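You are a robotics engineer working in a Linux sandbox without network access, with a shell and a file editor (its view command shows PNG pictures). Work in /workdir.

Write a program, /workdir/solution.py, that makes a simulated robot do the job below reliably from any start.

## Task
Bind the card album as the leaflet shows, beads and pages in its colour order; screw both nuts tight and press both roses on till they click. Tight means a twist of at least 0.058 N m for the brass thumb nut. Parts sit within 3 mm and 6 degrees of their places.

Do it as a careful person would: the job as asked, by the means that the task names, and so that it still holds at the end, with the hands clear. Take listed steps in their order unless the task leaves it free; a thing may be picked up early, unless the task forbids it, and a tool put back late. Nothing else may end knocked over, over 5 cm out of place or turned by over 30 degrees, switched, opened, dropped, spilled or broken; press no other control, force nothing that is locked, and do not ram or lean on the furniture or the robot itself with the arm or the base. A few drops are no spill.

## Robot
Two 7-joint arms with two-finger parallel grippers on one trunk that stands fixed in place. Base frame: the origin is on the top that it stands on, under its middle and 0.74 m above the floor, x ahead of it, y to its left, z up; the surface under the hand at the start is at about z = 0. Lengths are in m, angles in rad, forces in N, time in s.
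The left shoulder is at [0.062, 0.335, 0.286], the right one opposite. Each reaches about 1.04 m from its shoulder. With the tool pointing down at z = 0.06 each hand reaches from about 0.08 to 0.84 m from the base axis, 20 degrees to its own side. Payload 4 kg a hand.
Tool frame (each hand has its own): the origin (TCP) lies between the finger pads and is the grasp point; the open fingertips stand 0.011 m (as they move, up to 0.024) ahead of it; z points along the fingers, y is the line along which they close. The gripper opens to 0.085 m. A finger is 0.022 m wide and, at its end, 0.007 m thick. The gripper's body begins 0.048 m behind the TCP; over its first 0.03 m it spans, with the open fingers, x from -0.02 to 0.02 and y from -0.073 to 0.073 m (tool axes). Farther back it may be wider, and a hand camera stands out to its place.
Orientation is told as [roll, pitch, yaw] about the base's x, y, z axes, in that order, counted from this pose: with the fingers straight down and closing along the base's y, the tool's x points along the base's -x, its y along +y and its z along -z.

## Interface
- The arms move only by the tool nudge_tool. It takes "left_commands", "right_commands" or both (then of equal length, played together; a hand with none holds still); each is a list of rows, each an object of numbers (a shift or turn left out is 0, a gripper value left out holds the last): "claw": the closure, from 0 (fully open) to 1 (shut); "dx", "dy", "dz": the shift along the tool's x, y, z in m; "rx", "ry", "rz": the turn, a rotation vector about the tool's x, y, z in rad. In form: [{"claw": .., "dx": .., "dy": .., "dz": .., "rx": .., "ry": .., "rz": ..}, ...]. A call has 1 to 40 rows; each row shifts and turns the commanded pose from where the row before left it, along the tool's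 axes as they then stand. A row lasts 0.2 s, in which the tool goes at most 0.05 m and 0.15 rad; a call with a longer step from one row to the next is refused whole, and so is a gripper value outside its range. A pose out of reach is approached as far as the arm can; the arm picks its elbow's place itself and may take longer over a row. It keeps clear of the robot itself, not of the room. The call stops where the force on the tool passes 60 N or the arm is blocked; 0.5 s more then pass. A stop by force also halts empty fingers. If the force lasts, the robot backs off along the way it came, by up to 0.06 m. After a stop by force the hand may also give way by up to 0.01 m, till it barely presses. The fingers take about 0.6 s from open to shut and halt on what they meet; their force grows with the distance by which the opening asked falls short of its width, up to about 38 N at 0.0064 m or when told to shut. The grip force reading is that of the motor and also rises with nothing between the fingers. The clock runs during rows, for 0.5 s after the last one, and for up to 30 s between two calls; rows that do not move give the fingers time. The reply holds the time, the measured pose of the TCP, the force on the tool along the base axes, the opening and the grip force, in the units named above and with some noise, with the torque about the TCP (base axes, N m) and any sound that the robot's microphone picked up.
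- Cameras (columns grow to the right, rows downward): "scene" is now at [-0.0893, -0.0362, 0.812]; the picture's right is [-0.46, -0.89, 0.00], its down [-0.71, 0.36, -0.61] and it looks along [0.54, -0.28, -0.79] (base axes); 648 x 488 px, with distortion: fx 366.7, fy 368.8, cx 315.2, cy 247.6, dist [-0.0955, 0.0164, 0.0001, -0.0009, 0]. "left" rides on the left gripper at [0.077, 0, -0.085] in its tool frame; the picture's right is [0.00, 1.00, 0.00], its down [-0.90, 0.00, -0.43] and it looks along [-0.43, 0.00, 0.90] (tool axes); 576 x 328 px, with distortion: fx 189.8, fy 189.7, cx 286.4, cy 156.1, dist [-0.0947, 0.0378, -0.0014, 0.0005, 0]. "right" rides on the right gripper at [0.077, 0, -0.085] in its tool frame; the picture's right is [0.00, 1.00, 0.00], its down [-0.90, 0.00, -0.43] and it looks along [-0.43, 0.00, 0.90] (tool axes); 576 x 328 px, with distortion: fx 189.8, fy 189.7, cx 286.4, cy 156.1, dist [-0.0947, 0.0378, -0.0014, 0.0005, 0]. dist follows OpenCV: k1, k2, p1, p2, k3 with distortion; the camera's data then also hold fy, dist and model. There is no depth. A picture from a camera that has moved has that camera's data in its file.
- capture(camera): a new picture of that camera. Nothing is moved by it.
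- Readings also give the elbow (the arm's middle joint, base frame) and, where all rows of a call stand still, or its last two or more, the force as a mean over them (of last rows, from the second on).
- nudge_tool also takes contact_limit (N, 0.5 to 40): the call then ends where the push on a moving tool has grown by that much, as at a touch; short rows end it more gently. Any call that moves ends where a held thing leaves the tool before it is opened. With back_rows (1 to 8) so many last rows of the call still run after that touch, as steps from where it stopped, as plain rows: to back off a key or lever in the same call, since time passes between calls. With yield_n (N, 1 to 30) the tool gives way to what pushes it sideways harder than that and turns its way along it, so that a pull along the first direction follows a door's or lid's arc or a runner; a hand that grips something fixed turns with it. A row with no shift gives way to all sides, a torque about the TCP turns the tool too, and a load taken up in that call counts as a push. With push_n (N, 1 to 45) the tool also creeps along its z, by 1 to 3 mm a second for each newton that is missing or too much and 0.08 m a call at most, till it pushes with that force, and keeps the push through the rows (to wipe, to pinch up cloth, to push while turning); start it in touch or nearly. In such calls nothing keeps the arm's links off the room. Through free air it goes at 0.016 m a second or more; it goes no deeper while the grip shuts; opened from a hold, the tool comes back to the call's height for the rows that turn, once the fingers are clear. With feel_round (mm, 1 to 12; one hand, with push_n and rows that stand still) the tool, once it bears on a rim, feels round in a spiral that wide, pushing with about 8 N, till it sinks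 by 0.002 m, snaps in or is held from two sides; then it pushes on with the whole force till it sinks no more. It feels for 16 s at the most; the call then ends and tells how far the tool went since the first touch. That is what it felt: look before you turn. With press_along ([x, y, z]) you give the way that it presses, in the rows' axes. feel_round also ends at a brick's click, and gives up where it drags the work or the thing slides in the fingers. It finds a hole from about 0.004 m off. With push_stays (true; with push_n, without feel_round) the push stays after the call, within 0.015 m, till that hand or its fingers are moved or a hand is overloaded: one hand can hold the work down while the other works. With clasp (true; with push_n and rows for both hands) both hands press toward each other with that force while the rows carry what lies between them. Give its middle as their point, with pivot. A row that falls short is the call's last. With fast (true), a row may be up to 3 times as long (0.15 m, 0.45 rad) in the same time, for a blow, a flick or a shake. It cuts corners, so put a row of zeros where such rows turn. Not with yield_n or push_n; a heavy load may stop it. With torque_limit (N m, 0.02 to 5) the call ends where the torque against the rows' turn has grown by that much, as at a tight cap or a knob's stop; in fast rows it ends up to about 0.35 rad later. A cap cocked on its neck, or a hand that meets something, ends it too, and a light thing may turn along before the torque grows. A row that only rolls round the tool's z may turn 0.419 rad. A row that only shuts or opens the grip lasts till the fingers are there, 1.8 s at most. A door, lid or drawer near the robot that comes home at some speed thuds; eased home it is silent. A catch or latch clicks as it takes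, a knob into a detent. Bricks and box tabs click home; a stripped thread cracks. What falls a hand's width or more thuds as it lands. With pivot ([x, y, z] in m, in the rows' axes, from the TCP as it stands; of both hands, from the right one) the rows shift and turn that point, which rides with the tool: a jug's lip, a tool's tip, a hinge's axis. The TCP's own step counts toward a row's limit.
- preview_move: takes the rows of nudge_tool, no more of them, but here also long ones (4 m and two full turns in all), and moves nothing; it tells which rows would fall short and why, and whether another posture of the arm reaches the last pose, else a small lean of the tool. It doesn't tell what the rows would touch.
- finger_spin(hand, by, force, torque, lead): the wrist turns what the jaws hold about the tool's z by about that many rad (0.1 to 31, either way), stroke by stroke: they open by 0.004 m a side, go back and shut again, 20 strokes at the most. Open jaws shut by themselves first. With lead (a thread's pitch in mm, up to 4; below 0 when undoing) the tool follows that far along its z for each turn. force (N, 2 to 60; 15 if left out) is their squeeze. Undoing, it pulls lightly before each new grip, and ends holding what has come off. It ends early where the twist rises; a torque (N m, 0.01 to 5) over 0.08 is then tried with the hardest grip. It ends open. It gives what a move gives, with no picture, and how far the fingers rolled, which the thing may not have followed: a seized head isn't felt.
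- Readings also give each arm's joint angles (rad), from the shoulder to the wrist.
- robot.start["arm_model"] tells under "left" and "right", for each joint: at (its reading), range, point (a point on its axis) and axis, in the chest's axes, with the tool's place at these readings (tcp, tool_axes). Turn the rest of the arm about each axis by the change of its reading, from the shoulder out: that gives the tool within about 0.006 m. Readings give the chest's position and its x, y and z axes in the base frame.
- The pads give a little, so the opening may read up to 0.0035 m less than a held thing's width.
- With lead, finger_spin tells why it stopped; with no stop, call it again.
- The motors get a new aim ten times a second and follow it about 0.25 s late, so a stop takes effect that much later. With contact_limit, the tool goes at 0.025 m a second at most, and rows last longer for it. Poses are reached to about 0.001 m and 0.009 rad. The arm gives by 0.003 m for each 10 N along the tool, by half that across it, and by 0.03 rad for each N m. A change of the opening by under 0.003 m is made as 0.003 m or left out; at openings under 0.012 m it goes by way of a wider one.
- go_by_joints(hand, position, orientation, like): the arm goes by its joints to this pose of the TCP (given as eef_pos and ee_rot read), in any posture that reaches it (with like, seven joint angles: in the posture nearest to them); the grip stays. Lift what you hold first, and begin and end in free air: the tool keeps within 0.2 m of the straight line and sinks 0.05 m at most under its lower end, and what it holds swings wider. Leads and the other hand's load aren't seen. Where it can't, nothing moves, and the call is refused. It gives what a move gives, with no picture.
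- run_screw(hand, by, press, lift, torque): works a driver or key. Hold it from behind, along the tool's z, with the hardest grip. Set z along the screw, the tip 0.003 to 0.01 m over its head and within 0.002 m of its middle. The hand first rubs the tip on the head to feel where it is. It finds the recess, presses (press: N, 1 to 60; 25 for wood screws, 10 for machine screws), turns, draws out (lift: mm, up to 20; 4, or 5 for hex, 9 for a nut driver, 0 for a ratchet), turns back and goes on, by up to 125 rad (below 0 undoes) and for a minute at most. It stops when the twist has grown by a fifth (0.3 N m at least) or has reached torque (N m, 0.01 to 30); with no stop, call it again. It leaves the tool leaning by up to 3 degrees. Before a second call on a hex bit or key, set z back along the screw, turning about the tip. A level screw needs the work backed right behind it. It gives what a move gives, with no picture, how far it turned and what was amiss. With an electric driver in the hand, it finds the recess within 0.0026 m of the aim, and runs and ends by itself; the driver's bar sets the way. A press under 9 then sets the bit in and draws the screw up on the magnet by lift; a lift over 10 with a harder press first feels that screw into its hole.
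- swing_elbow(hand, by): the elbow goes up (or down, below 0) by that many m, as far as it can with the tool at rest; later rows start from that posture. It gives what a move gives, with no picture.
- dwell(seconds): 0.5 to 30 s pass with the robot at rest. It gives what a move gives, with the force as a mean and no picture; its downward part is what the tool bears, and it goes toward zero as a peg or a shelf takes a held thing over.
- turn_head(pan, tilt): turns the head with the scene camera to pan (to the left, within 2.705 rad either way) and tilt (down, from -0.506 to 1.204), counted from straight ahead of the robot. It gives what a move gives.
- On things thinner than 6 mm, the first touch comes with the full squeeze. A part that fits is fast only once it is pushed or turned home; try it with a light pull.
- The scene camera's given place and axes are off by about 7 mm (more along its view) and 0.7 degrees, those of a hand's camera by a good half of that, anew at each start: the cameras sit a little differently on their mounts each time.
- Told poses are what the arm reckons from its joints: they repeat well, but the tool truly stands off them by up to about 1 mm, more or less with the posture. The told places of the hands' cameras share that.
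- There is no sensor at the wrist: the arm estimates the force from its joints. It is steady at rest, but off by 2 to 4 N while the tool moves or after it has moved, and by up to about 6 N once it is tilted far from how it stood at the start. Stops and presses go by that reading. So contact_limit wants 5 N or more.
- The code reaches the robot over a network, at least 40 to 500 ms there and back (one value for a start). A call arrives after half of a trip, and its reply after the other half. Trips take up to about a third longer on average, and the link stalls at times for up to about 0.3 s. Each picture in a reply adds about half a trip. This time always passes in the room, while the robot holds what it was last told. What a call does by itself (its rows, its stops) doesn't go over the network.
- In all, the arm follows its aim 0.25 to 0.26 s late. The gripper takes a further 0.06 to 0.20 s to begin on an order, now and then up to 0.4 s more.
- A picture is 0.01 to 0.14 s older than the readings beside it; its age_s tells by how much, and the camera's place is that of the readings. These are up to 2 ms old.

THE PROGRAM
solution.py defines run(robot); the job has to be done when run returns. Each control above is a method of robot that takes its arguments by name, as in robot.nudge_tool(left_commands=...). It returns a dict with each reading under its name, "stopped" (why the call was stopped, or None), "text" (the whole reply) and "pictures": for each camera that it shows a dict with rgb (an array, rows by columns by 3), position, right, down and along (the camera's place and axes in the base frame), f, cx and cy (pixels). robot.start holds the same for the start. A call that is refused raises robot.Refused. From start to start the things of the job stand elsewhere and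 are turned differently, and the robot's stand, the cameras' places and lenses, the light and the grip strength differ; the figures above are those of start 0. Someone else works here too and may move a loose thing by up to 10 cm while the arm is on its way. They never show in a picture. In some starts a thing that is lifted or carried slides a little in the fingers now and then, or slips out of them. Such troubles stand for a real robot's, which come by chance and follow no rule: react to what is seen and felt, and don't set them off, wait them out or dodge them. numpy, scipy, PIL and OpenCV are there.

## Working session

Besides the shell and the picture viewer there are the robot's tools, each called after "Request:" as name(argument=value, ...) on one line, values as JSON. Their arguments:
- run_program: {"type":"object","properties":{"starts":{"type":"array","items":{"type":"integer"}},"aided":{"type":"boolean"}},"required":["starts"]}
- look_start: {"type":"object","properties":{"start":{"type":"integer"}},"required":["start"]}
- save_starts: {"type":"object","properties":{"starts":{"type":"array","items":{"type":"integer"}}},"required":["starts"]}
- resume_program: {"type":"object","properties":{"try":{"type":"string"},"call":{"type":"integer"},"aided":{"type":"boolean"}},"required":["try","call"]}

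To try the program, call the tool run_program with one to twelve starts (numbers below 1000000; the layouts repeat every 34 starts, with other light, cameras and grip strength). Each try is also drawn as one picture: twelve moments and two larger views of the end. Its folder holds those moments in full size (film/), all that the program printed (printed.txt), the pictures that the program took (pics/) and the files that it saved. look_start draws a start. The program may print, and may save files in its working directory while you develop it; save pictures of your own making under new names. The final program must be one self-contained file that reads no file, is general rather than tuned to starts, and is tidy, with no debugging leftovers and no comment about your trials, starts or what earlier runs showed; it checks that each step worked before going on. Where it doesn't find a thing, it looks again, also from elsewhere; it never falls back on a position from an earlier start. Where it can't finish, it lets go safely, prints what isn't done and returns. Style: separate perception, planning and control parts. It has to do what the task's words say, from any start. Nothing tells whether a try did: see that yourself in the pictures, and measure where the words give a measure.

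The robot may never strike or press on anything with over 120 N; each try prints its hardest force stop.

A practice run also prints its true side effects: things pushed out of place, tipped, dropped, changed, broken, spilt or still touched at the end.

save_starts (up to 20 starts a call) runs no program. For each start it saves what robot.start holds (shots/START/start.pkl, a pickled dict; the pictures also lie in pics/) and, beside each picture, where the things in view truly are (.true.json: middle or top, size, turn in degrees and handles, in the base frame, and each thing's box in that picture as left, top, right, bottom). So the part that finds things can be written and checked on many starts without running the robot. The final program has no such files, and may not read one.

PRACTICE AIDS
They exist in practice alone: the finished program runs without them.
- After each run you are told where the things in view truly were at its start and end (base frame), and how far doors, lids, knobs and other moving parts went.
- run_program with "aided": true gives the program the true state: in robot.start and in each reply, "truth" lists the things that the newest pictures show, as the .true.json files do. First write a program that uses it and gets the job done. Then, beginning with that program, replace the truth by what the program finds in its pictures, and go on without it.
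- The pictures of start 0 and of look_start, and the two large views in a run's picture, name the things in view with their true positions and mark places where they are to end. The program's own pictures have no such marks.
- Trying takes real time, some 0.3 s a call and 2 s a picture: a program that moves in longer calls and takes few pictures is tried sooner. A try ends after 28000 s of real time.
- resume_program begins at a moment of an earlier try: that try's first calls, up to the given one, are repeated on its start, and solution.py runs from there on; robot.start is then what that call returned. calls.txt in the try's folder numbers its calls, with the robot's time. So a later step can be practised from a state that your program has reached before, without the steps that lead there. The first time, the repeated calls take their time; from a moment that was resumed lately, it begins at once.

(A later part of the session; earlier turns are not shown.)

```bash
cd /workdir && cat src/j_job.py
```

```text
# ======================================================================================
# Control: the job
# ======================================================================================

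GRIP_LIFT = 0.0006  # a thing rises by so much as the fingers squeeze it
LEFT_HAND_REST = np.array([0.40, 0.13, 0.53])
SURVEY = [Pose(np.array(place), tool_axes(np.radians(yaw), lean)) for *place, yaw, lean in (
    (0.25, -0.19, 0.20, 0, 0), (0.41, -0.2, 0.17, 0, 0), (0.57, -0.2, 0.17, 0, 0), (0.55, -0.17, 0.15, -90, 0),
    (0.79, -0.2, 0.17, -179, 0.35), (0.66, -0.2, 0.17, -179, 0), (0.50, -0.2, 0.17, -179, 0))]


class GaveUp(Exception):
    pass


class Handler:
    """Looks for the loose things, takes them and sets them down."""

    def __init__(self, robot):
        self.robot, self.hand = robot, Hand(robot, "right")
        self.kinematics = Kinematics(robot.start, "right")
        self.scene = self.planner = self.held = None
        self.random = np.random.default_rng()

    def make_ready(self):
        """Takes the left hand out of the way, and brings the right elbow outward."""
        left = Hand(self.robot, "left")
        left.move(Pose(LEFT_HAND_REST, left.command.R))
        self.hand.take_posture(SURVEY[0], self.kinematics.inverse(SURVEY[0], USUAL_POSTURE, SWIVEL))

    def survey(self, shift):
        """Pictures of the whole mat, free of their colour cast."""
        views = []
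        for pose in SURVEY:
            self.hand.move(pose.shifted(shift))
            views.append(self.hand.look())
        gains = colour_gains(views)
        self.hand.gains *= gains
        for view in views:
            view.rgb *= gains
        return views

    def read_order(self, table):
        """Faces the leaflet; returns its pose and the order of its beads and pages."""
        for x, y, z in ((0, -0.12, 0.19), (0.05, -0.14, 0.2), (-0.05, -0.12, 0.18), (0, -0.09, 0.19)):
            self.hand.move(Pose(np.array([table.mat.p[0] + x, y, z]), tool_axes(-np.pi / 2, 1.2)))
            view = self.hand.look()
            leaflet, score = find_leaflet(view, table)
            order = read_leaflet(view, leaflet) if score > 0.25 else None
            note("leaflet", score, order)
            if order:
                return leaflet, order
        raise GaveUp("the leaflet could not be read")

    def explore(self):
        """Calibrates the camera, finds the things and reads the leaflet; returns its order."""
        for shift in (np.zeros(3), 0.03 * Y, -0.04 * Y):
            views = self.survey(shift)
            self.hand.mount, boards = calibrate(views)
            table = find_table(views, boards)
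            if table and any(board.kind == "back cover" for board in boards):
                break
        else:
            raise GaveUp("the back cover could not be found on the mat")
        back = next(board for board in boards if board.kind == "back cover")
        boards.remove(back)
        leaflet, order = self.read_order(table)
        self.scene = Scene(table, leaflet, Album(Pose.level(*back.pose.p[:2], MAT_TOP, back.pose.yaw)), boards)
        self.planner = Planner(self.kinematics, self.scene)
        for view in views:
            self.scene.notice(view)
        return order

    def search(self):
        """Looks over the whole mat again, each time from a little elsewhere."""
        note("search")
        self.straighten()
        shift = self.random.uniform(-1, 1, 3) * [0.02, 0.05, 0.0]
        for pose in SURVEY:
            if self.travel(pose.shifted(shift), FULL_OPENING):
                view = self.hand.look()
                self.scene.notice_boards(view, search=True)
                self.scene.notice(view)

    def route(self, goal):
        load = self.held.pose(underside(self.held.shape)) if self.held else np.zeros((0, 3))
        return self.planner.route(self.hand.command, self.hand.joints, goal, load)

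    def travel(self, goal, opening=None):
        """Goes to the goal by way of the travelling height; returns whether it got there."""
        route = self.route(goal)
        if route is None or self.hand.follow(route[0], opening):
            return False
        error = goal.inverse() @ self.hand.pose
        note("fell short", error.p * 1e3, rotation_vector(error.R)) if np.linalg.norm(error.p) > 0.003 else None
        return np.linalg.norm(error.p) < 0.005 and np.linalg.norm(rotation_vector(error.R)) < 0.05

    def straighten(self):
        """Brings the arm back to its usual posture if the elbow has wandered or the wrist has flipped."""
        hand = self.hand
        if hand.joints[5] < 0 or abs(self.kinematics.swivel(hand.joints) - SWIVEL) > 0.7:
            note("straighten", hand.joints, self.kinematics.swivel(hand.joints))
            if not self.travel(Pose(HUB, tool_axes(lean_and_yaw(hand.pose.R)[1])), FULL_OPENING):
                hand.rise(HUB[2])
            for joints in self.planner.way_back(hand.joints):
                if not hand.take_posture(self.kinematics.forward(joints)[0], joints):
                    break
            note("straightened", hand.joints, self.kinematics.swivel(hand.joints))

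    def first_grasp(self, thing, yaws=YAWS, leans=LEANS):
        """The best grasp that the arm can get to, and its lean."""
        grasps = self.planner.grasps(thing, yaws, leans, self.scene.album.pose.yaw)
        return next((grasp for grasp in grasps[:25] if self.route(grasp[0])), (None, None))

    def go_to_see(self, thing, grasp):
        """Brings the camera near the thing, with the hand turned as for the grasp or else any way."""
        upward = 0.2 if isinstance(thing.shape, Board) else 0.1
        yaw = lean_and_yaw(grasp.R)[1] if grasp else self.random.choice(YAWS)
        yaws = sorted(YAWS[::3], key=lambda other: abs(wrap(other - yaw)))
        choices = ([grasp.R] if grasp else []) + [tool_axes(yaw, lean) for lean in (0.0, 0.35, 0.7) for yaw in yaws]
        poses = (viewpoint(axes, thing.middle, height, upward) for axes in choices for height in (TRAVEL_HEIGHT, 0.17))
        relief, points = Relief(self.scene, []), hand_points(FULL_OPENING)
        return any(self.travel(pose, FULL_OPENING) for pose in poses
                   if self.kinematics.reaches(pose.p, pose.R) and relief.clearance(pose(points)) > 0.015)

    def examine(self, thing, grasp):
        """Looks closely at a thing; returns what lies there and how, or None."""
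        if not self.go_to_see(thing, grasp):
            return None
        view = self.hand.look()
        self.scene.notice(view)
        seen = nearest([other for other in self.scene.loose if isinstance(other.shape, type(thing.shape))],
                       thing.middle, 0.02)
        if seen is None:
            return None
        if isinstance(seen.shape, Round):
            seen.pose = fit_part(view, seen, self.scene.table).pose
        else:
            seen.pose = fit_pose([view], seen.shape, seen.pose, slack(0.003, 0.001, 0.03, 0.03))
        note("examined", seen.kind, seen.pose.p, np.degrees(seen.pose.tilt), support([view], seen.shape, seen.pose))
        return seen

    def take(self, thing, grasp):
        """Grips the thing and lifts it; returns whether it is in the hand."""
        hand, shape = self.hand, thing.shape
        above = 0.022 * Z
        if not self.travel(grasp.shifted(above), jaw_opening(shape)):
            return False
        view = hand.look()
        spread = slack(0.002, 0.0002, 0, 0.02 * isinstance(shape, Board))
        pose = fit_pose([view], shape, thing.pose, spread, (3, 2, 1.5))
        shift = Thing(thing.kind, pose).handle[1].p - thing.handle[1].p
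        note("hover", shift * 1e3, support([view], shape, pose), view.outline(shape, pose)[3])
        kind = thing.kind
        if shape is BEAD:
            thing.kind = name_bead(view, pose)
        if support([view], shape, pose) < 0.3 or np.linalg.norm(shift) > 0.004 or thing.kind != kind:
            hand.rise(TRAVEL_HEIGHT)
            return False
        grasp = grasp.shifted(shift * [1, 1, 0])
        hand.follow(line(hand.command, grasp, step=0.004), rest=0, contact_limit=TOUCH)
        in_hand = hand.pose.inverse() @ pose.shifted(GRIP_LIFT * Z)
        if hand.pose.p[2] < grasp.p[2] + 0.003:
            hand.set_opening(0.0)
            if self.grips(thing):
                self.held = centred(Thing(thing.kind, in_hand))
                note("gripped", hand.opening, self.held.pose.p * 1e3, in_hand.p * 1e3)
                self.scene.loose.remove(thing)
                hand.rise(TRAVEL_HEIGHT)
                return self.still_holds()
            hand.set_opening(jaw_opening(shape))
        hand.rise(TRAVEL_HEIGHT)
        return False

    def grips(self, thing):
        handle = thing.handle[0]
        return handle.shoulder - 0.004 < self.hand.opening < np.hypot(2 * handle.radius, handle.height) + 0.001

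    def still_holds(self):
        """Whether the thing is still in the hand; if not, it is looked for."""
        if self.held and not self.grips(self.held):
            note("lost", self.held.kind, self.hand.pose.p)
            self.held = None
            self.search()
        return self.held is not None

    def set_down(self, lean, reserved=()):
        """Puts the held thing on a free place of the mat, as near to flat as the lean allows."""
        hand, held = self.hand, self.held
        lean = best_landing(held, held.pose.R[:, 2], lean)[0]
        parkings = self.planner.parkings(held, held.pose, lean, hand.command, reserved)
        parking = next((pose for pose in itertools.islice(parkings, 200)
                        if self.planner.is_easy_to_take(Thing(held.kind, pose @ held.pose)) and self.route(pose)), None)
        if parking is None:
            raise GaveUp(f"there is no room to set down the {held.kind}")
        arrived = self.travel(parking.shifted(0.014 * Z))
        if self.still_holds() and arrived:
            hand.lower_gently(parking.p[2] - 0.001)
            self.release()
            pose = parking @ held.pose
            if isinstance(held.shape, Round):
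                pose = Pose.level(*Thing(held.kind, pose).middle[:2], MAT_TOP)
            self.scene.loose.append(Thing(held.kind, pose, 0.0))

    def release(self):
        self.hand.set_opening(jaw_opening(self.held.shape) - 0.003)
        self.held = None
        self.hand.rise(TRAVEL_HEIGHT)

    def make_room(self, board, in_hand, lean):
        """Moves small parts aside if the board could not be set down anywhere; returns whether it did."""
        lean, start = best_landing(board, in_hand.R[:, 2], lean)[0], self.hand.command
        if next(self.planner.parkings(board, in_hand, lean, start), None):
            return False
        parts = [thing for thing in self.scene.loose if isinstance(thing.shape, Round)]
        places = [Thing(board.kind, pose @ in_hand) for pose in
                  self.planner.parkings(board, in_hand, lean, start, ignoring=parts)]

        def in_the_way(place):
            return [part for part in parts
                    if outside_rectangle(place.pose.inverse()(part.middle), BOARD_HALF) < part.shape.radius + 0.008]

        if not places:
            raise GaveUp(f"there is no room to set down the {board.kind}")
        place = min(places, key=lambda place: len(in_the_way(place)))
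        for part in in_the_way(place):
            part = self.examine(part, self.first_grasp(part)[0])
            if part:
                self.bring_near(part, [place])
        return True

    def bring_near(self, thing, reserved=()):
        """Takes a thing however it can be taken, and sets it down where it is easier to take."""
        grasp, lean = self.first_grasp(thing)
        if grasp is None:
            return
        if isinstance(thing.shape, Board) and self.make_room(thing, grasp.inverse() @ thing.pose, lean):
            return
        note("bring near", thing.kind, np.degrees(lean_and_yaw(grasp.R)[1]), np.degrees(lean))
        if self.take(thing, grasp):
            self.set_down(lean, reserved)

    def is_ready(self, thing):
        """Whether it lies flat on the mat."""
        return thing.pose.R[2, 2] > np.cos(0.04) and self.scene.table.off_mat(thing.middle) < -0.003

    def choose(self, kind, tried, misnamed):
        """The thing to try next, or None; if misnamed, a small part of any name will do."""
        small = isinstance(SHAPES[kind], Round)
        tries = {thing: sum(np.linalg.norm(thing.middle - place) < 0.02 for place in tried) + (thing.kind != kind)
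                 for thing in self.scene.loose
                 if thing.kind == kind or misnamed and small and isinstance(thing.shape, Round)}

        def cost(thing):
            return (np.linalg.norm(thing.middle - self.scene.album.pose.p) + 0.2 * (not self.is_ready(thing))
                    + 10 * self.scene.table.off_mat(thing.middle).clip(0) + tries[thing])

        return min((thing for thing in tries if tries[thing] < 2), key=cost, default=None)

    def fetch(self, kind, spins):
        """Takes a thing of this kind from straight above; a board with the hand at one of these angles to it."""
        for searches in range(4):
            if searches:
                self.search()
            tried = []
            while len(tried) < 8 and (thing := self.choose(kind, tried, searches > 0)):
                self.straighten()
                again = any(np.linalg.norm(thing.middle - place) < 0.02 for place in tried)
                tried.append(thing.middle)
                grasp = None if again else self.upright_grasp(thing, spins) or self.first_grasp(thing)[0]
                thing = self.examine(thing, grasp)
                if thing and thing.kind == kind:
                    grasp = self.upright_grasp(thing, spins)
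                    if grasp is None:
                        self.bring_near(thing)
                    elif self.take(thing, grasp):
                        return
        raise GaveUp(f"no {kind} could be taken")

    def upright_grasp(self, thing, spins):
        if not self.is_ready(thing):
            return None
        if isinstance(thing.shape, Round):
            return self.first_grasp(thing, YAWS, [0.0])[0]
        grasps = (self.first_grasp(thing, [thing.pose.yaw + spin], [0.0])[0] for spin in spins)
        return next((grasp for grasp in grasps if grasp), None)


class Binder(Handler):
    """Puts the album together."""

    def __init__(self, robot):
        super().__init__(robot)
        self.steps = None

    def spins(self):
        """The angles to the album at which the hand can work over it, the squarest first."""
        album = self.scene.album
        spins = [spin for spin in SPINS if all(
            self.route(Pose(album.pose(place + 0.05 * Z), tool_axes(album.pose.yaw + spin + more)))
            for place, more in ((POSTS[0], 0.08), (POSTS[1], -0.08)))]
        if not spins:
            raise GaveUp("the album lies out of reach")
        return spins

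    def inspect(self, spin):
        """Looks at the album from over its button, and from higher if it has moved; returns the picture."""
        album = self.scene.album
        for height in (TRAVEL_HEIGHT, TRAVEL_HEIGHT, 0.26, TRAVEL_HEIGHT, 0.3, TRAVEL_HEIGHT):
            before = album.pose
            over = Pose(before(BUTTON), tool_axes(before.yaw + spin)).at_height(height)
            if self.travel(over, FULL_OPENING):
                view = self.hand.look()
                found = album.locate(view)
                note("album", found, (album.pose.p - before.p) * 1e3, np.degrees(wrap(album.pose.yaw - before.yaw)),
                     support([view], album.posts(), album.pose))
                if found and height == TRAVEL_HEIGHT and np.linalg.norm(album.pose.p - before.p) < 0.01:
                    return view
        raise GaveUp(f"the {album.top().kind} is not where it belongs")

    def measure_held(self, view):
        """Finds how the thing sits in the fingers; returns whether it sits well enough to go on."""
        held = self.held
        fit = fit_held(view, held)
        note("held", (fit.pose.p - held.pose.p) * 1e3, rotation_vector(fit.pose.R @ held.pose.R.T) * 1e3, fit.score)
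        if fit.score > (0.6 if isinstance(held.shape, Board) else 0.25):
            held.pose = fit.pose
            return held.pose.tilt < 0.2
        return False

    def over_seat(self, seat, height, spin):
        """The tool's pose that holds the thing level over its seat, at this height in the album."""
        album, held = self.scene.album, self.held
        goal = album.pose @ seat.at_height(height)
        if isinstance(held.shape, Board):
            return goal @ held.pose.inverse()
        axes = tool_axes(album.pose.yaw + spin)
        axes = turn_onto(axes @ held.pose.R[:, 2], Z) @ axes
        return Pose(goal.p - axes @ held.pose.p, axes)

    def hover(self, seat, height, spin):
        """Brings the held thing beside its pins and looks; returns the picture if the thing sits well."""
        shape = self.held.shape
        aside = self.scene.album.pose.R @ X * (0.022 if isinstance(shape, Board) else shape.radius)
        arrived = self.travel(self.over_seat(seat, height, spin).shifted(aside))
        view = self.hand.look() if self.still_holds() and arrived else None
        return view if view and self.measure_held(view) else None

    def line_up(self, seat, tip, spin):
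        """Brings the held thing just over pins whose tips are at this height; returns whether it is there."""
        hand, album, board = self.hand, self.scene.album, isinstance(self.held.shape, Board)
        view = self.hover(seat, tip + 0.008, spin)
        if view is None:
            return False
        view = view.without(Thing(self.held.kind, view.tool @ self.held.pose).bodies(0.0005) + album.caps())
        pins = Stud(seat.p) if self.held.kind == "rose" else album.posts()
        note("posts", support([view], pins, album.pose), album.is_in_place(view))
        if not album.refine(view, pins) and not album.is_in_place(view):
            return False
        goal = self.over_seat(seat, tip + 0.003, spin)
        hand.approach(goal, self.held.pose(POSTS if board else np.zeros((1, 3))))
        note("lined up", (hand.pose.p - goal.p) * 1e3, rotation_vector(hand.pose.R @ goal.R.T) * 1e3)
        return True

    def sink_to(self, depth, seat, spin):
        """Lowers the held thing this far past the posts' tips; returns whether it went."""
        hand = self.hand
        went = hand.press_down(self.over_seat(seat, POST_TOP - depth, spin).p[2], TOUCH)
        if went and isinstance(self.held.shape, Board):
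            self.measure_held(hand.look())
            holes = (hand.pose @ self.held.pose)(POSTS)[:, 2] - MAT_TOP - POST_TOP
            note("holes", holes * 1e3)
            return holes.max() < 0.004 - depth
        return went

    def thread(self, seat, spin):
        """Slides the held bead or board down the posts; returns whether it has reached its seat."""
        if not self.sink_to(0.0065, seat, spin):
            note("missed the tips", (self.hand.pose.p - self.over_seat(seat, POST_TOP, spin).p) * 1e3)
            return False
        step = self.over_seat(seat, POST_TOP - THREAD_LENGTH, spin).p[2]
        self.hand.circle_down(step + 0.001, step - 0.003)
        if not self.sink_to(min(0.0145, POST_TOP - seat.p[2] + 0.001), seat, spin):
            note("caught on the step", (self.hand.pose.p - self.over_seat(seat, POST_TOP, spin).p) * 1e3)
            return False
        handle = (self.hand.pose @ self.held.pose)(BUTTON * isinstance(self.held.shape, Board))
        seated = self.hand.pose.p[2] - handle[2] + MAT_TOP + seat.p[2]
        return self.hand.press_down(seated - 0.001, 8.0)

    def start_nut(self, seat, spin):
        """Sets the held nut on its post and gives it its first turns; returns whether it went on."""
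        hand, tip = self.hand, self.over_seat(seat, POST_TOP, spin).p[2]
        hand.lower_gently(tip - 0.007, 5.0)
        if hand.pose.p[2] > tip - 0.0025:
            hand.circle_down(tip, tip - 0.0035)
        note("nut touch", (hand.pose.p[2] - tip) * 1e3)
        if hand.pose.p[2] > tip - 0.0025:
            return False
        hand.twist(17.0)
        return True

    def tighten(self, nut):
        """Screws a started nut down till it is tight, with a look at the album between the turns."""
        album, hand = self.scene.album, self.hand
        for angle in (11.0,) + (3.0,) * 7:
            self.straighten()
            spin = self.spins()[0]
            place = album.pose(nut.pose(Z * (0.0055 + fingertip(2 * NUT.radius))))
            grip = Pose(place, tool_axes(album.pose.yaw + spin))
            if self.travel(grip.shifted(0.015 * Z), jaw_opening(NUT)):
                hand.lower_gently(grip.p[2])
                tight = hand.pose.p[2] < grip.p[2] + 0.003 and hand.twist(angle)
                hand.rise(TRAVEL_HEIGHT)
                if album.is_seated(self.inspect(spin), nut) and tight:
                    return
        raise GaveUp("a nut could not be screwed tight")

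    def press_on(self, seat, spin):
        """Presses the held rose onto its stud; returns whether it clicked."""
        hand, home = self.hand, self.over_seat(seat, seat.p[2], spin).p[2]

        def clicked():
            return "snap" in hand.heard or "click" in hand.heard

        def on_stud():
            return hand.pose.p[2] < home + STUD_HEIGHT / 2

        hand.heard = ""
        hand.lower_gently(home - 0.002, 5.0)
        note("rose", (hand.pose.p - self.over_seat(seat, seat.p[2], spin).p) * 1e3, hand.heard.strip())
        if not clicked() and not on_stud():
            hand.follow([], rest=10, push_n=30, feel_round=3)
        for force in (15, 28, 40):
            if not clicked() and on_stud():
                hand.lower_gently(home - 0.018, force)
        return clicked()

    def put_on(self, seat, spin):
        """Fits the held thing to the album and lets go of it; returns whether it did."""
        kind = self.held.kind
        fit = {"nut": self.start_nut, "rose": self.press_on}.get(kind, self.thread)
        tip = seat.p[2] + STUD_HEIGHT if kind == "rose" else POST_TOP
        if isinstance(self.held.shape, Board) and not self.hover(seat, tip + 0.05, spin):
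            return False
        for _ in range(3):
            if not self.line_up(seat, tip, spin):
                break
            if fit(seat, spin):
                self.release()
                return True
            self.hand.rise(TRAVEL_HEIGHT, step=0.008)
        return False

    def add(self, kind, index):
        """Fetches the first or second thing of a kind, puts it on and sees that it is there."""
        album = self.scene.album
        for _ in range(5):
            self.straighten()
            spins, thing = self.spins(), Thing(kind, album.seat(kind, index))
            self.fetch(kind, spins)
            if self.put_on(thing.pose, spins[0]):
                album.fitted.append(thing)
                if album.is_seated(self.inspect(spins[0]), thing, 0.007 if kind == "nut" else 0.003):
                    return self.tighten(thing) if kind == "nut" else None
                album.fitted.pop()
                self.search()
            elif self.still_holds():
                self.set_down(0.0)
            self.inspect(spins[0])
        raise GaveUp(f"the {kind} could not be fitted")

    def bind(self):
        self.make_ready()
        order = self.explore()
        self.steps = [(kind, index) for kind in order + ["front cover", "nut", "rose"]
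                      for index in range(1 if isinstance(SHAPES[kind], Board) else 2)]
        self.straighten()
        self.inspect(self.spins()[0])
        self.work()

    def work(self):
        while self.steps:
            self.add(*self.steps[0])
            self.steps.pop(0)

    def stand_clear(self):
        """Sets down what the hand may still hold, and lifts it well clear."""
        if self.held:
            try:
                self.set_down(0.0)
            except GaveUp:
                pass
        if self.held:
            self.hand.lower_gently(MAT_TOP)
            self.release()
        self.hand.rise(max(self.hand.pose.p[2], 0.22))


def run(robot):
    binder = Binder(robot)
    try:
        binder.bind()
    except (GaveUp, robot.Refused) as reason:
        left = ", ".join(kind for kind, _ in binder.steps) if binder.steps else "the whole album"
        print(f"Not finished, as {reason}. Not done: {left}.")
    else:
        print("The album is bound: both nuts came tight and both roses clicked.")
    binder.stand_clear()
```

```bash
cd /workdir && cat exp10.py footer.py build.py; ls runs | grep '^020'; grep GAUGE runs/020_*/notes.txt; for r in runs/020_*; do echo $r; grep -c -E 'lost|search|missed|caught|straighten ' $r/notes.txt; tail -n 5 $r/printed.txt | cut -c1-300; done
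```

```text
LIMIT[1]=520
def _gauge(b,nut):
    h=b.hand; al=b.scene.album; spin=b.spins()[0]
    grip=Pose(al.pose(nut.pose(Z*(0.0055+fingertip(2*NUT.radius)))),tool_axes(al.pose.yaw+spin)); b.travel(grip.shifted(.015*Z),jaw_opening(NUT)); h.move(grip)
    a=0.
    for da in (0,.03,.05,.05):
        h.set_opening(0.0); T=[h.read('wrist_torque')[2]]; a+=da
        h.follow([grip@Pose(np.zeros(3),turn(Z*a))],rest=0); T.append(h.read('wrist_torque')[2])
        h.set_opening(.033); T.append(h.read('wrist_torque')[2])
        note('GAUGE',da,*T,'rise',T[1]-T[0],'released',T[1]-T[2])
    h.rise(TRAVEL_HEIGHT); b.inspect(spin)
def EXPERIMENT(b):
    try: b.bind(); note('DONE')
    except GaveUp as e: note('GAVEUP',e); return
    LIMIT[0]=_T[0]; _snap(b); _dump(b)
    for t in b.scene.album.fitted:
        if t.kind=='nut': _gauge(b,t)
    b.stand_clear()


# ---- development harness
import pickle, time, traceback, base64, zlib
np.set_printoptions(precision=2, suppress=True, linewidth=200)
_LOG = []; _F = []; _N = [0]; _T = [0.0]; _VIEWS = []
def _fmt(w):
    if isinstance(w, (float, np.floating)): return '%.3f' % w
    if isinstance(w, np.ndarray) and np.abs(w).max() < 1 and len(w) == 3 and np.abs(w*1000-np.round(w*1000)).max() >= 0: return np.array2string(w, precision=4)
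    return str(w)
def note(*words):
    _F[0].write('c%d p%d t%.0f ' % (_N[0], len(_VIEWS) - 1, _T[0]) + ' '.join(map(_fmt, words)) + '\n'); _F[0].flush()
class _Spy:
    def __init__(s, r): s.r = r; s.start = r.start; s.Refused = r.Refused
    def __getattr__(s, name):
        def f(**k):
            if _T[0] > LIMIT[0] + LIMIT[1]: raise RuntimeError('dev time limit')
            r = getattr(s.r, name)(**k); _N[0] += 1; _T[0] = r.get('t', _T[0])
            _LOG.append((_N[0], name, {a: (len(b) if 'commands' in a else b) for a, b in k.items()}, {a: b for a, b in r.items() if a not in ('pictures', 'arm_model')}))
            if r.get('stopped'): note('  stop:', name, r['stopped'][:70], r['right_eef_pos'], r['right_wrist_force'])
            return r
        return f
_look = Hand.look
def _spylook(self):
    v = _look(self)
    _VIEWS.append(dict(png=cv2.imencode('.png', np.round(v.rgb/self.gains).astype('u1'))[1], focal=v.focal, middle=v.middle, dist=v.distortion, told=(v.told.p, v.told.R), tool=(v.tool.p, v.tool.R), opening=self.opening, call=_N[0]))
    return v
Hand.look = _spylook
def _enc(o):
    if isinstance(o, (Pose, Thing, Album, Table, Scene, Kinematics)): return ('@', type(o).__name__, {k: _enc(v) for k, v in o.__dict__.items()})
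    if isinstance(o, list): return [_enc(x) for x in o]
    return o
def _dec(o):
    if isinstance(o, tuple) and len(o) == 3 and isinstance(o[0], str) and o[0] == '@':
        x = object.__new__(globals()[o[1]]); x.__dict__.update({k: _dec(v) for k, v in o[2].items()}); return x
    if isinstance(o, list): return [_dec(x) for x in o]
    return o
_STATES = {}
def _snap(b):
    _STATES[_N[0]] = dict(scene=_enc(b.scene), kin=_enc(b.kinematics), mount=b.hand.mount, gains=b.hand.gains, steps=list(b.steps or []), held=_enc(b.held), command=_enc(b.hand.command), call=_N[0], pics=len(_VIEWS))
_add = Binder.add
def _spyadd(self, *a):
    LIMIT[0] = _T[0]; _snap(self); note('=====', *a); _dump(self); return _add(self, *a)
Binder.add = _spyadd
def _dump(b): pickle.dump(dict(log=_LOG, views=_VIEWS, states=_STATES, mount=b.hand.mount, gains=b.hand.gains), open('dev.pkl', 'wb'))
_run = run; _BS = []
_init = Handler.__init__
def _spyinit(self, robot): _BS.append(self); _init(self, robot)
Handler.__init__ = _spyinit
def run(robot):
    _F.append(open('notes.txt', 'w')); t = time.process_time(); robot = _Spy(robot); LIMIT[0] = _T[0] = robot.start['t']
    try:
        if RESUME:
            st = pickle.loads(zlib.decompress(base64.b64decode(RESUME))); b = object.__new__(Binder); _BS.append(b); _N[0] = st['call']
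            b.robot = robot; b.random = np.random.default_rng(); b.hand = Hand(robot, 'right'); b.hand.mount = st['mount']; b.hand.gains = st['gains']; b.hand.command = _dec(st['command']); b.kinematics = _dec(st['kin']); b.scene = _dec(st['scene'])
            b.planner = Planner(b.kinematics, b.scene); b.held = _dec(st['held']); b.steps = st['steps']
            (EXPERIMENT or Binder.work)(b)
        elif EXPERIMENT: EXPERIMENT(Binder(robot))
        else: _run(robot)
    except Exception:
        note(traceback.format_exc()); print(traceback.format_exc()[-80:])
    note('end; cpu', time.process_time() - t); _snap(_BS[0]); _dump(_BS[0])
LIMIT = [0, 170]; RESUME = None; EXPERIMENT = None
import glob,sys,pickle,base64,zlib,re
a=sys.argv[1:]
s=''.join(open(f).read() for f in sorted(glob.glob('/workdir/src/[a-z]_*.py')))
if 'final' in a:
    import ast
    L=s.split('\n'); drop=set()
    for n in ast.walk(ast.parse(s)):
        if isinstance(n,ast.Expr) and L[n.lineno-1].strip().startswith('note('): drop|=set(range(n.lineno-1,n.end_lineno))
    s='\n'.join(l for i,l in enumerate(L) if i not in drop); assert 'note(' not in s
else:
    s+=open('/workdir/footer.py').read()
    for x in a:
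        if x.endswith('.py'): s+=open(x).read()
        if ':' in x:
            run,c=x.split(':'); st=pickle.load(open(f'/workdir/runs/{run}/dev.pkl','rb'))['states'][int(c)]
            s+='RESUME = %r\n'%base64.b64encode(zlib.compress(pickle.dumps(st)))
open('/workdir/solution.py','w').write(s); compile(s,'s','exec')
020_start411
020_start412
020_start420
020_start422
020_start423
020_start428
020_start430
020_start433
020_start438
020_start439
020_start440
020_start441
runs/020_start430/notes.txt:c663 p153 t1802 GAUGE 0 -0.020 -0.020 -0.010 rise 0.000 released -0.010
runs/020_start430/notes.txt:c666 p153 t1807 GAUGE 0.030 -0.020 0.000 0.020 rise 0.020 released -0.020
runs/020_start430/notes.txt:c669 p153 t1811 GAUGE 0.050 0.020 0.170 0.120 rise 0.150 released 0.050
runs/020_start430/notes.txt:c672 p153 t1816 GAUGE 0.050 0.110 0.140 0.070 rise 0.030 released 0.070
runs/020_start430/notes.txt:c680 p154 t1827 GAUGE 0 0.100 0.100 0.080 rise 0.000 released 0.020
runs/020_start430/notes.txt:c683 p154 t1831 GAUGE 0.030 0.090 0.100 0.060 rise 0.010 released 0.040
runs/020_start430/notes.txt:c686 p154 t1836 GAUGE 0.050 0.060 0.140 0.040 rise 0.080 released 0.100
runs/020_start430/notes.txt:c689 p154 t1840 GAUGE 0.050 0.040 0.060 -0.020 rise 0.020 released 0.080
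runs/020_start438/notes.txt:c596 p165 t1323 GAUGE 0 0.100 0.090 0.010 rise -0.010 released 0.080
runs/020_start438/notes.txt:c599 p165 t1326 GAUGE 0.030 -0.080 0.050 -0.020 rise 0.130 released 0.070
runs/020_start438/notes.txt:c602 p165 t1331 GAUGE 0.050 -0.020 0.070 0.100 rise 0.090 released -0.030
runs/020_start438/notes.txt:c605 p165 t1334 GAUGE 0.050 0.050 0.110 0.050 rise 0.060 released 0.060
runs/020_start438/notes.txt:c613 p166 t1344 GAUGE 0 0.090 0.080 0.080 rise -0.010 released 0.000
runs/020_start438/notes.txt:c616 p166 t1347 GAUGE 0.030 0.070 0.120 0.040 rise 0.050 released 0.080
runs/020_start438/notes.txt:c619 p166 t1352 GAUGE 0.050 0.030 0.100 0.020 rise 0.070 released 0.080
runs/020_start438/notes.txt:c622 p166 t1356 GAUGE 0.050 0.020 0.120 0.140 rise 0.100 released -0.020
runs/020_start439/notes.txt:c688 p168 t1563 GAUGE 0 0.130 0.110 0.070 rise -0.020 released 0.040
runs/020_start439/notes.txt:c691 p168 t1566 GAUGE 0.030 0.070 0.080 0.050 rise 0.010 released 0.030
runs/020_start439/notes.txt:c694 p168 t1570 GAUGE 0.050 0.060 0.090 0.000 rise 0.030 released 0.090
runs/020_start439/notes.txt:c697 p168 t1574 GAUGE 0.050 0.020 0.000 -0.050 rise -0.020 released 0.050
runs/020_start439/notes.txt:c705 p169 t1583 GAUGE 0 0.240 0.230 0.230 rise -0.010 released 0.000
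runs/020_start439/notes.txt:c708 p169 t1586 GAUGE 0.030 0.240 0.250 0.140 rise 0.010 released 0.110
runs/020_start439/notes.txt:c711 p169 t1589 GAUGE 0.050 0.130 0.180 0.110 rise 0.050 released 0.070
runs/020_start439/notes.txt:c714 p169 t1592 GAUGE 0.050 0.130 0.170 0.120 rise 0.040 released 0.050
runs/020_start411
3
refused"])
Refused: the controller broke the call off; the robot may have moved

runs/020_start412
4
refused"])
Refused: the controller broke the call off; the robot may have moved

runs/020_start420
2
refused"])
Refused: the controller broke the call off; the robot may have moved

runs/020_start422
3
refused"])
Refused: the controller broke the call off; the robot may have moved

runs/020_start423
5
refused"])
Refused: the controller broke the call off; the robot may have moved

runs/020_start428
2
refused"])
Refused: the controller broke the call off; the robot may have moved

runs/020_start430
22
runs/020_start433
2
refused"])
Refused: the controller broke the call off; the robot may have moved

runs/020_start438
9
runs/020_start439
18
runs/020_start440
3
refused"])
Refused: the controller broke the call off; the robot may have moved

runs/020_start441
1
refused"])
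Refused: the controller broke the call off; the robot may have moved
```

```bash
cd /workdir && for r in 430 439 438; do echo == $r; grep -E 'lost|search|missed|caught|straighten|=====|twist|bring|refused|fell short' runs/020_start$r/notes.txt | cut -c1-150; done
```

```text
== 430
c18 p7 t48 straighten [-0.79  1.64 -1.67  1.61  0.66  0.88  1.09] 1.703
c20 p7 t58 straightened [-0.55  0.58 -1.2   1.55  0.55  1.4   0.71] 0.666
c22 p8 t65 ===== pink bead 0
c40 p12 t99 ===== pink bead 1
c59 p16 t133 ===== green page 0
c63 p18 t142 bring near white bead 70.000 0.000
c74 p20 t164 bring near green page 50.000 -30.000
c80 p21 t182 lost green page [ 0.8593 -0.0925  0.1309]
c80 p21 t182 search
c80 p21 t182 straighten [ 0.19  1.23  0.1   0.43 -0.47  1.1  -2.3 ] -0.052
c83 p21 t190 straightened [-0.53  0.55 -1.16  1.55  0.52  1.38 -2.31] 0.623
c97 p28 t224 search
c109 p34 t257 bring near green page 50.000 -30.000
c148 p44 t343 ===== white bead 0
c148 p44 t343 straighten [-0.16  1.37 -1.74  1.49  1.39  1.75  2.94] 1.598
c151 p44 t357 straightened [-0.53  0.55 -1.15  1.55  0.51  1.38 -2.35] 0.622
c169 p48 t391 ===== white bead 1
c187 p52 t426 ===== blue page 0
c190 p53 t438 bring near blue page 30.000 20.000
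c221 p61 t495 ===== pink bead 0
c241 p65 t543 ===== pink bead 1
c248 p67 t571 straighten [ 0.45  1.07  0.09  0.65 -0.07  1.42 -2.84] -0.047
c251 p67 t580 straightened [-0.53  0.55 -1.16  1.55  0.51  1.37 -2.35] 0.622
c271 p71 t630 ===== yellow page 0
c293 p78 t677 ===== white bead 0
c316 p83 t730 ===== white bead 1
c318 p84 t734 bring near white bead 70.000 0.000
c346 p89 t783 ===== purple page 0
c348 p90 t787 bring near purple page 20.000 -20.000
c353 p91 t797 lost purple page [ 0.8735 -0.2661  0.1311]
c353 p91 t797 search
c370 p99 t841 bring near purple page 30.000 -30.000
c404 p107 t913 ===== pink bead 0
c406 p108 t917 bring near pink bead 70.000 -10.000
c434 p113 t965 ===== pink bead 1
c452 p117 t997 ===== front cover 0
c474 p124 t1032 ===== nut 0
c486 p127 t1110 twist 17.000 13.963 5 None  [ 534.9 -207.5  103.3]
c490 p128 t1116 straighten [ 0.82  0.72  0.64  1.53 -0.48  1.05 -2.04] -0.415
c494 p128 t1128 straightened [-0.53  0.56 -1.16  1.55  0.52  1.38 -1.86] 0.632
c497 p128 t1189 twist 11.000 10.996 5 None  [ 532.8 -207.1  103.1]
c500 p129 t1194 straighten [ 0.74  0.69  0.5   1.53 -0.37  1.01 -2.13] -0.317
c503 p129 t1204 straightened [-0.55  0.59 -1.22  1.54  0.56  1.41 -1.97] 0.683
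c506 p129 t1227 twist 3.000 3.002 2 None  [ 532.6 -207.6  102.8]
c509 p130 t1231 straighten [ 0.62  0.67  0.3   1.52 -0.22  0.99 -2.29] -0.179
c512 p130 t1240 straightened [-0.53  0.55 -1.16  1.55  0.51  1.38 -2.04] 0.622
c515 p130 t1263 twist 3.000 3.002 2 None  [ 532.2 -207.6  103. ]
c518 p131 t1266 straighten [ 0.62  0.67  0.3   1.52 -0.21  0.98 -2.29] -0.179
c521 p131 t1275 straightened [-0.53  0.56 -1.15  1.55  0.51  1.38 -2.02] 0.624
c524 p131 t1298 twist 3.000 3.002 2 None  [ 531.8 -208.   103.5]
c527 p132 t1302 straighten [ 0.62  0.67  0.3   1.52 -0.22  0.99 -2.28] -0.179
c530 p132 t1311 straightened [-0.53  0.56 -1.16  1.55  0.51  1.38 -2.04] 0.626
c533 p132 t1334 twist 3.000 3.002 2 None  [ 532.2 -208.5  102.9]
c536 p133 t1339 straighten [ 0.62  0.67  0.3   1.52 -0.22  0.99 -2.29] -0.179
c539 p133 t1348 straightened [-0.53  0.55 -1.15  1.55  0.51  1.38 -2.04] 0.620
c542 p133 t1376   stop: finger_spin the twist at the wrist rose to the torque asked for [0.5309, -0.2085, 0.1041] [1.5, -1.7, -1.6]
c542 p133 t1376 twist 3.000 1.222 3 the twist at the wrist rose to the torque asked for  [ 530.9 -208.5  104.1]
c545 p134 t1380 ===== nut 1
c545 p134 t1380 straighten [ 0.52  0.66  0.13  1.52 -0.1   0.97 -2.38] -0.067
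c548 p134 t1388 straightened [-0.53  0.55 -1.16  1.55  0.51  1.37 -2.09] 0.624
c550 p135 t1392 bring near nut 60.000 -10.000
c573 p139 t1502 twist 17.000 17.000 6 None  [ 467.7 -178.   102.7]
c577 p140 t1509 straighten [ 0.66  0.67  0.36  1.53 -0.26  0.99 -2.24] -0.221
c580 p140 t1518 straightened [-0.53  0.56 -1.15  1.55  0.51  1.38 -2.  ] 0.624
c583 p140 t1581 twist 11.000 10.996 5 None  [ 464.6 -176.6  102.3]
c586 p141 t1585 straighten [ 0.79  0.71  0.59  1.54 -0.43  1.03 -2.11] -0.376
c589 p141 t1596 straightened [-0.56  0.59 -1.23  1.55  0.56  1.4  -1.96] 0.683
c592 p141 t1618 twist 3.000 3.002 2 None  [ 465.4 -177.4  103.5]
c595 p142 t1622 straighten [ 0.67  0.67  0.38  1.53 -0.28  0.99 -2.24] -0.235
c598 p142 t1631 straightened [-0.53  0.56 -1.16  1.55  0.51  1.38 -2.  ] 0.626
c601 p142 t1654 twist 3.000 3.002 2 None  [ 465.4 -177.8  102.8]
c604 p143 t1657 straighten [ 0.67  0.67  0.38  1.53 -0.28  0.99 -2.22] -0.232
c607 p143 t1667 straightened [-0.54  0.56 -1.18  1.55  0.52  1.38 -2.01] 0.641
c610 p143 t1689 twist 3.000 3.002 2 None  [ 463.6 -175.8  103.6]
c613 p144 t1693 straighten [ 0.67  0.67  0.38  1.53 -0.28  0.99 -2.23] -0.235
c616 p144 t1702 straightened [-0.53  0.55 -1.16  1.55  0.52  1.38 -2.  ] 0.625
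c619 p144 t1731   stop: finger_spin the twist at the wrist rose to the torque asked for [0.4635, -0.1755, 0.1034] [1.5, -2.2, -0.6]
c619 p144 t1731 twist 3.000 1.222 3 the twist at the wrist rose to the torque asked for  [ 463.5 -175.5  103.4]
c622 p145 t1734 ===== rose 0
c622 p145 t1734 straighten [ 0.6   0.66  0.26  1.53 -0.19  0.98 -2.32] -0.156
c625 p145 t1744 straightened [-0.52  0.56 -1.15  1.54  0.51  1.38 -2.05] 0.624
c641 p149 t1767 ===== rose 1
== 439
c18 p7 t46 straighten [-0.93  1.64 -1.65  1.94  0.75  0.72  0.93] 1.681
c20 p7 t54 straightened [-0.55  0.58 -1.2   1.55  0.54  1.4   0.69] 0.667
c22 p8 t60 ===== pink bead 0
c40 p12 t86 ===== pink bead 1
c58 p16 t113 ===== green page 0
c60 p17 t117 bring near green page 40.000 -10.000
c91 p25 t170 ===== white bead 0
c109 p29 t197 ===== white bead 1
c111 p30 t200 bring near white bead 90.000 10.000
c139 p35 t239 ===== blue page 0
c142 p36 t251 bring near blue page 60.000 20.000
c173 p44 t300 ===== pink bead 0
c191 p48 t327 ===== pink bead 1
c210 p52 t357 ===== yellow page 0
c232 p59 t397 ===== white bead 0
c250 p63 t423 ===== white bead 1
c252 p64 t427 bring near white bead 120.000 -30.000
c280 p69 t466 ===== purple page 0
c282 p70 t470 bring near purple page 60.000 -10.000
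c313 p78 t517 ===== pink bead 0
c313 p78 t517 straighten [ 0.47  0.55  0.04  1.73 -0.03  0.86 -2.01] -0.012
c316 p78 t524 straightened [-0.53  0.56 -1.16  1.55  0.52  1.38 -1.7 ] 0.629
c318 p79 t527 bring near pink bead 60.000 -10.000
c345 p84 t566 ===== pink bead 1
c347 p85 t568 bring near pink bead 90.000 0.000
c350 p86 t572 search
c366 p94 t605 bring near pink bead 100.000 10.000
c378 p99 t628 bring near pink bead 90.000 -10.000
c384 p101 t646 search
c400 p109 t681 bring near pink bead 100.000 10.000
c411 p114 t698 bring near pink bead 90.000 20.000
c416 p116 t705 search
c432 p124 t741 bring near pink bead 90.000 -10.000
c442 p125 t769 straighten [-0.68  1.7  -1.68  2.03  0.88  1.02  0.93] 1.748
c444 p125 t774 straightened [-0.54  0.58 -1.21  1.54  0.55  1.4   1.03] 0.671
c463 p129 t812 ===== front cover 0
c485 p136 t850 ===== nut 0
c497 p139 t924 twist 17.000 14.312 6 None  [ 520.8 -219.9  102.6]
c501 p140 t930 straighten [ 0.81  0.59  0.55  1.75 -0.37  0.91 -1.7 ] -0.299
c504 p140 t938 straightened [-0.53  0.56 -1.17  1.55  0.52  1.38 -1.52] 0.631
c507 p140 t991 twist 11.000 10.996 5 None  [ 519.4 -220.8  102.3]
c510 p141 t995 straighten [ 0.74  0.58  0.45  1.73 -0.3   0.9  -1.78] -0.242
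c513 p141 t1003 straightened [-0.53  0.56 -1.16  1.55  0.52  1.38 -1.58] 0.629
c516 p141 t1026 twist 3.000 3.002 3 None  [ 520.1 -221.2  102.7]
c519 p142 t1029 straighten [ 0.69  0.57  0.38  1.73 -0.25  0.89 -1.83] -0.200
c522 p142 t1037 straightened [-0.53  0.56 -1.16  1.55  0.52  1.38 -1.6 ] 0.626
c525 p142 t1060 twist 3.000 3.002 3 None  [ 520.  -221.   103.6]
c528 p143 t1063 straighten [ 0.69  0.57  0.36  1.73 -0.25  0.89 -1.83] -0.193
c531 p143 t1070 straightened [-0.53  0.56 -1.16  1.55  0.52  1.38 -1.61] 0.628
c534 p143 t1093 twist 3.000 3.002 3 None  [ 518.9 -222.2  102.7]
c537 p144 t1097 straighten [ 0.7   0.57  0.39  1.73 -0.27  0.89 -1.84] -0.210
c540 p144 t1104 straightened [-0.54  0.56 -1.16  1.55  0.52  1.38 -1.63] 0.630
c543 p144 t1127 twist 3.000 3.002 3 None  [ 518.2 -223.1  103.1]
c546 p145 t1130 straighten [ 0.71  0.57  0.4   1.73 -0.27  0.89 -1.85] -0.213
c549 p145 t1138 straightened [-0.53  0.56 -1.16  1.55  0.52  1.38 -1.64] 0.626
c552 p145 t1157   stop: finger_spin the twist at the wrist rose to the torque asked for [0.5175, -0.2228, 0.1043] [0.7, 0.0, 0.0]
c552 p145 t1157 twist 3.000 0.838 2 the twist at the wrist rose to the torque asked for  [ 517.5 -222.8  104.3]
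c555 p146 t1160 ===== nut 1
c557 p147 t1162 bring near nut 80.000 0.000
c579 p151 t1254 twist 17.000 14.486 6 None  [ 443.4 -215.2  103.1]
c583 p152 t1260 straighten [ 0.9   0.64  0.71  1.73 -0.49  0.97 -1.64] -0.415
c587 p152 t1270 straightened [-0.53  0.56 -1.17  1.55  0.52  1.38 -1.5 ] 0.633
c590 p152 t1323 twist 11.000 10.996 5 None  [ 444.8 -217.2  101.6]
c593 p153 t1327 straighten [ 0.81  0.6   0.56  1.74 -0.38  0.92 -1.75] -0.309
c596 p153 t1336 straightened [-0.53  0.56 -1.16  1.55  0.52  1.38 -1.58] 0.627
c599 p153 t1359 twist 3.000 3.002 3 None  [ 444.2 -216.8  103.1]
c602 p154 t1362 straighten [ 0.82  0.6   0.58  1.74 -0.4   0.93 -1.74] -0.326
c605 p154 t1370 straightened [-0.53  0.56 -1.16  1.55  0.52  1.38 -1.57] 0.630
c608 p154 t1393 twist 3.000 3.002 3 None  [ 443.9 -217.1  102.3]
c611 p155 t1397 straighten [ 0.82  0.6   0.58  1.74 -0.39  0.93 -1.74] -0.324
c614 p155 t1406 straightened [-0.53  0.56 -1.16  1.55  0.52  1.38 -1.57] 0.631
c617 p155 t1429 twist 3.000 3.002 3 None  [ 444.1 -217.4  103.1]
c620 p156 t1433 straighten [ 0.82  0.6   0.58  1.74 -0.39  0.92 -1.74] -0.320
c623 p156 t1441 straightened [-0.53  0.56 -1.16  1.55  0.52  1.38 -1.57] 0.631
c626 p156 t1464 twist 3.000 3.002 3 None  [ 443.2 -217.1  103.1]
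c629 p157 t1468 straighten [ 0.83  0.6   0.58  1.74 -0.39  0.92 -1.74] -0.322
c632 p157 t1476 straightened [-0.53  0.56 -1.16  1.55  0.51  1.38 -1.56] 0.629
c635 p157 t1495   stop: finger_spin the twist at the wrist rose to the torque asked for [0.4419, -0.2171, 0.1037] [-1.5, 0.4, -0.5]
c635 p157 t1495 twist 3.000 0.820 2 the twist at the wrist rose to the torque asked for  [ 441.9 -217.1  103.7]
c638 p158 t1497 ===== rose 0
c640 p159 t1500 bring near rose 80.000 10.000
c665 p164 t1532 ===== rose 1
== 438
c18 p7 t36 straighten [-0.79  1.65 -1.67  1.62  0.66  0.88  1.09] 1.705
c20 p7 t45 straightened [-0.54  0.58 -1.2   1.55  0.54  1.39  0.72] 0.664
c22 p8 t48 ===== pink bead 0
c40 p12 t76 ===== pink bead 1
c58 p16 t104 ===== green page 0
c60 p17 t107 bring near green page 0.000 -30.000
c92 p25 t164 ===== white bead 0
c110 p29 t192 ===== white bead 1
c129 p33 t221 ===== blue page 0
c151 p40 t252 ===== pink bead 0
c170 p44 t280 ===== pink bead 1
c188 p48 t306 ===== yellow page 0
c210 p55 t336 ===== white bead 0
c228 p59 t362 ===== white bead 1
c248 p63 t393 ===== purple page 0
c250 p64 t396 bring near purple page 0.000 -30.000
c282 p72 t454 ===== pink bead 0
c300 p76 t480 ===== pink bead 1
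c302 p77 t485 bring near pink bead -90.000 20.000
c329 p82 t528 ===== front cover 0
c350 p89 t563 ===== nut 0
c363 p92 t655 twist 17.000 17.000 6 None  [ 510.3 -185.2  101.2]
c370 p93 t706 twist 11.000 10.996 4 None  [ 509.5 -183.6  102.1]
c376 p94 t727 twist 3.000 3.002 2 None  [ 509.8 -184.2  102.8]
c382 p95 t747 twist 3.000 3.002 2 None  [ 509.5 -184.5  102.6]
c388 p96 t767 twist 3.000 3.002 2 None  [ 510.1 -184.5  102.6]
c394 p97 t792   stop: finger_spin the twist at the wrist rose to the torque asked for [0.5096, -0.1849, 0.1029] [-0.3, 0.0, -1.6]
c394 p97 t792 twist 3.000 1.222 3 the twist at the wrist rose to the torque asked for  [ 509.6 -184.9  102.9]
c397 p98 t796 ===== nut 1
c406 p100 t820 lost nut [ 0.5866 -0.0837  0.131 ]
c406 p100 t820 search
c422 p108 t853 search
c450 p121 t914 search
c476 p132 t965 lost nut [ 0.5881 -0.0631  0.13  ]
c476 p132 t965 search
c492 p140 t995 straighten [-0.9   1.19 -1.77  2.12  1.15  1.52  1.89] 1.431
c494 p140 t1000 straightened [-0.55  0.59 -1.22  1.55  0.56  1.4   2.03] 0.681
c496 p141 t1002 search
c522 p151 t1112 twist 17.000 17.000 6 None thud                                      thud [ 509.3 -113.3  103.8]
c529 p152 t1163 twist 11.000 10.996 4 None thud                                      thud [ 508.4 -112.5  101. ]
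c535 p153 t1186 twist 3.000 3.002 2 None thud                                      thud [ 508.4 -113.4  101.8]
c541 p154 t1206 twist 3.000 3.002 2 None thud                                      thud [ 508.2 -111.9  102.7]
c547 p155 t1226 twist 3.000 3.002 2 None thud                                      thud [ 509.4 -111.7  102.6]
c553 p156 t1250   stop: finger_spin the twist at the wrist rose to the torque asked for [0.5096, -0.1119, 0.103] [-0.2, 0.3, -0.2]
c553 p156 t1250 twist 3.000 1.222 3 the twist at the wrist rose to the torque asked for thud                                      thud [ 509.6 -111.9 
c556 p157 t1254 ===== rose 0
c573 p161 t1277 ===== rose 1
```

```bash
cd /workdir && ls -la --time-style=full-iso runs/020_start411 | head -20; cat runs/020_start411/printed.txt; tail -n 5 runs/020_start411/calls.txt | cut -c1-300; tail -n 30 runs/020_start411/notes.txt | cut -c1-200
```

```text
total 25788
drwxr-xr-x   4 agent agent     4096 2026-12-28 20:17:38.570031376 +0000 .
drwxr-xr-x 110 agent agent     4096 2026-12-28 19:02:04.778234983 +0000 ..
-rw-r--r--   1 agent agent     8099 1970-01-01 00:00:00.000000000 +0000 calls.txt
-rw-r--r--   1 agent agent 24965679 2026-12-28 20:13:18.438043058 +0000 dev.pkl
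drwxr-xr-x   2 agent agent     4096 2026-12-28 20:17:38.522031378 +0000 film
-rw-r--r--   1 agent agent  1283997 1970-01-01 00:00:00.000000000 +0000 film.png
-rw-r--r--   1 agent agent    13896 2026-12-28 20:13:18.410043059 +0000 notes.txt
drwxr-xr-x   2 agent agent    12288 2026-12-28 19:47:29.486536370 +0000 pics
-rw-r--r--   1 agent agent       81 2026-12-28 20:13:18.410043059 +0000 printed.txt
-rw-r--r--   1 agent agent    95410 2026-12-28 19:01:31.315823758 +0000 solution.py
refused"])
Refused: the controller broke the call off; the robot may have moved

367 578.3 s nudge_tool
368 580.2 s nudge_tool
369 580.3 s capture
370 581.4 s nudge_tool
371 582.9 s nudge_tool
  File "solution.py", line 1853, in work
    self.add(*self.steps[0])
    ~~~~~~~~^^^^^^^^^^^^^^^^
  File "solution.py", line 1921, in _spyadd
    LIMIT[0] = _T[0]; _snap(self); note('=====', *a); _dump(self); return _add(self, *a)
                                                                          ~~~~^^^^^^^^^^
  File "solution.py", line 1831, in add
    if self.put_on(thing.pose, spins[0]):
       ~~~~~~~~~~~^^^^^^^^^^^^^^^^^^^^^^
  File "solution.py", line 1818, in put_on
    if fit(seat, spin):
       ~~~^^^^^^^^^^^^
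  File "solution.py", line 1769, in start_nut
    hand.twist(17.0)
    ~~~~~~~~~~^^^^^^
  File "solution.py", line 1359, in twist
    stopped = self.call("finger_spin", hand=self.side, by=angle, force=15, torque=NUT_TORQUE, lead=NUT_PITCH)
  File "solution.py", line 1287, in call
    self.reading = getattr(self.robot, control)(**arguments)
                   ~~~~~~~~~~~~~~~~~~~~~~~~~~~~^^^^^^^^^^^^^
  File "solution.py", line 1896, in f
    r = getattr(s.r, name)(**k); _N[0] += 1; _T[0] = r.get('t', _T[0])
           ~~~~~~~~~~~~^^
Refused: the controller broke the call off; the robot may have moved

c371 p93 t583 end; cpu 37.745
```

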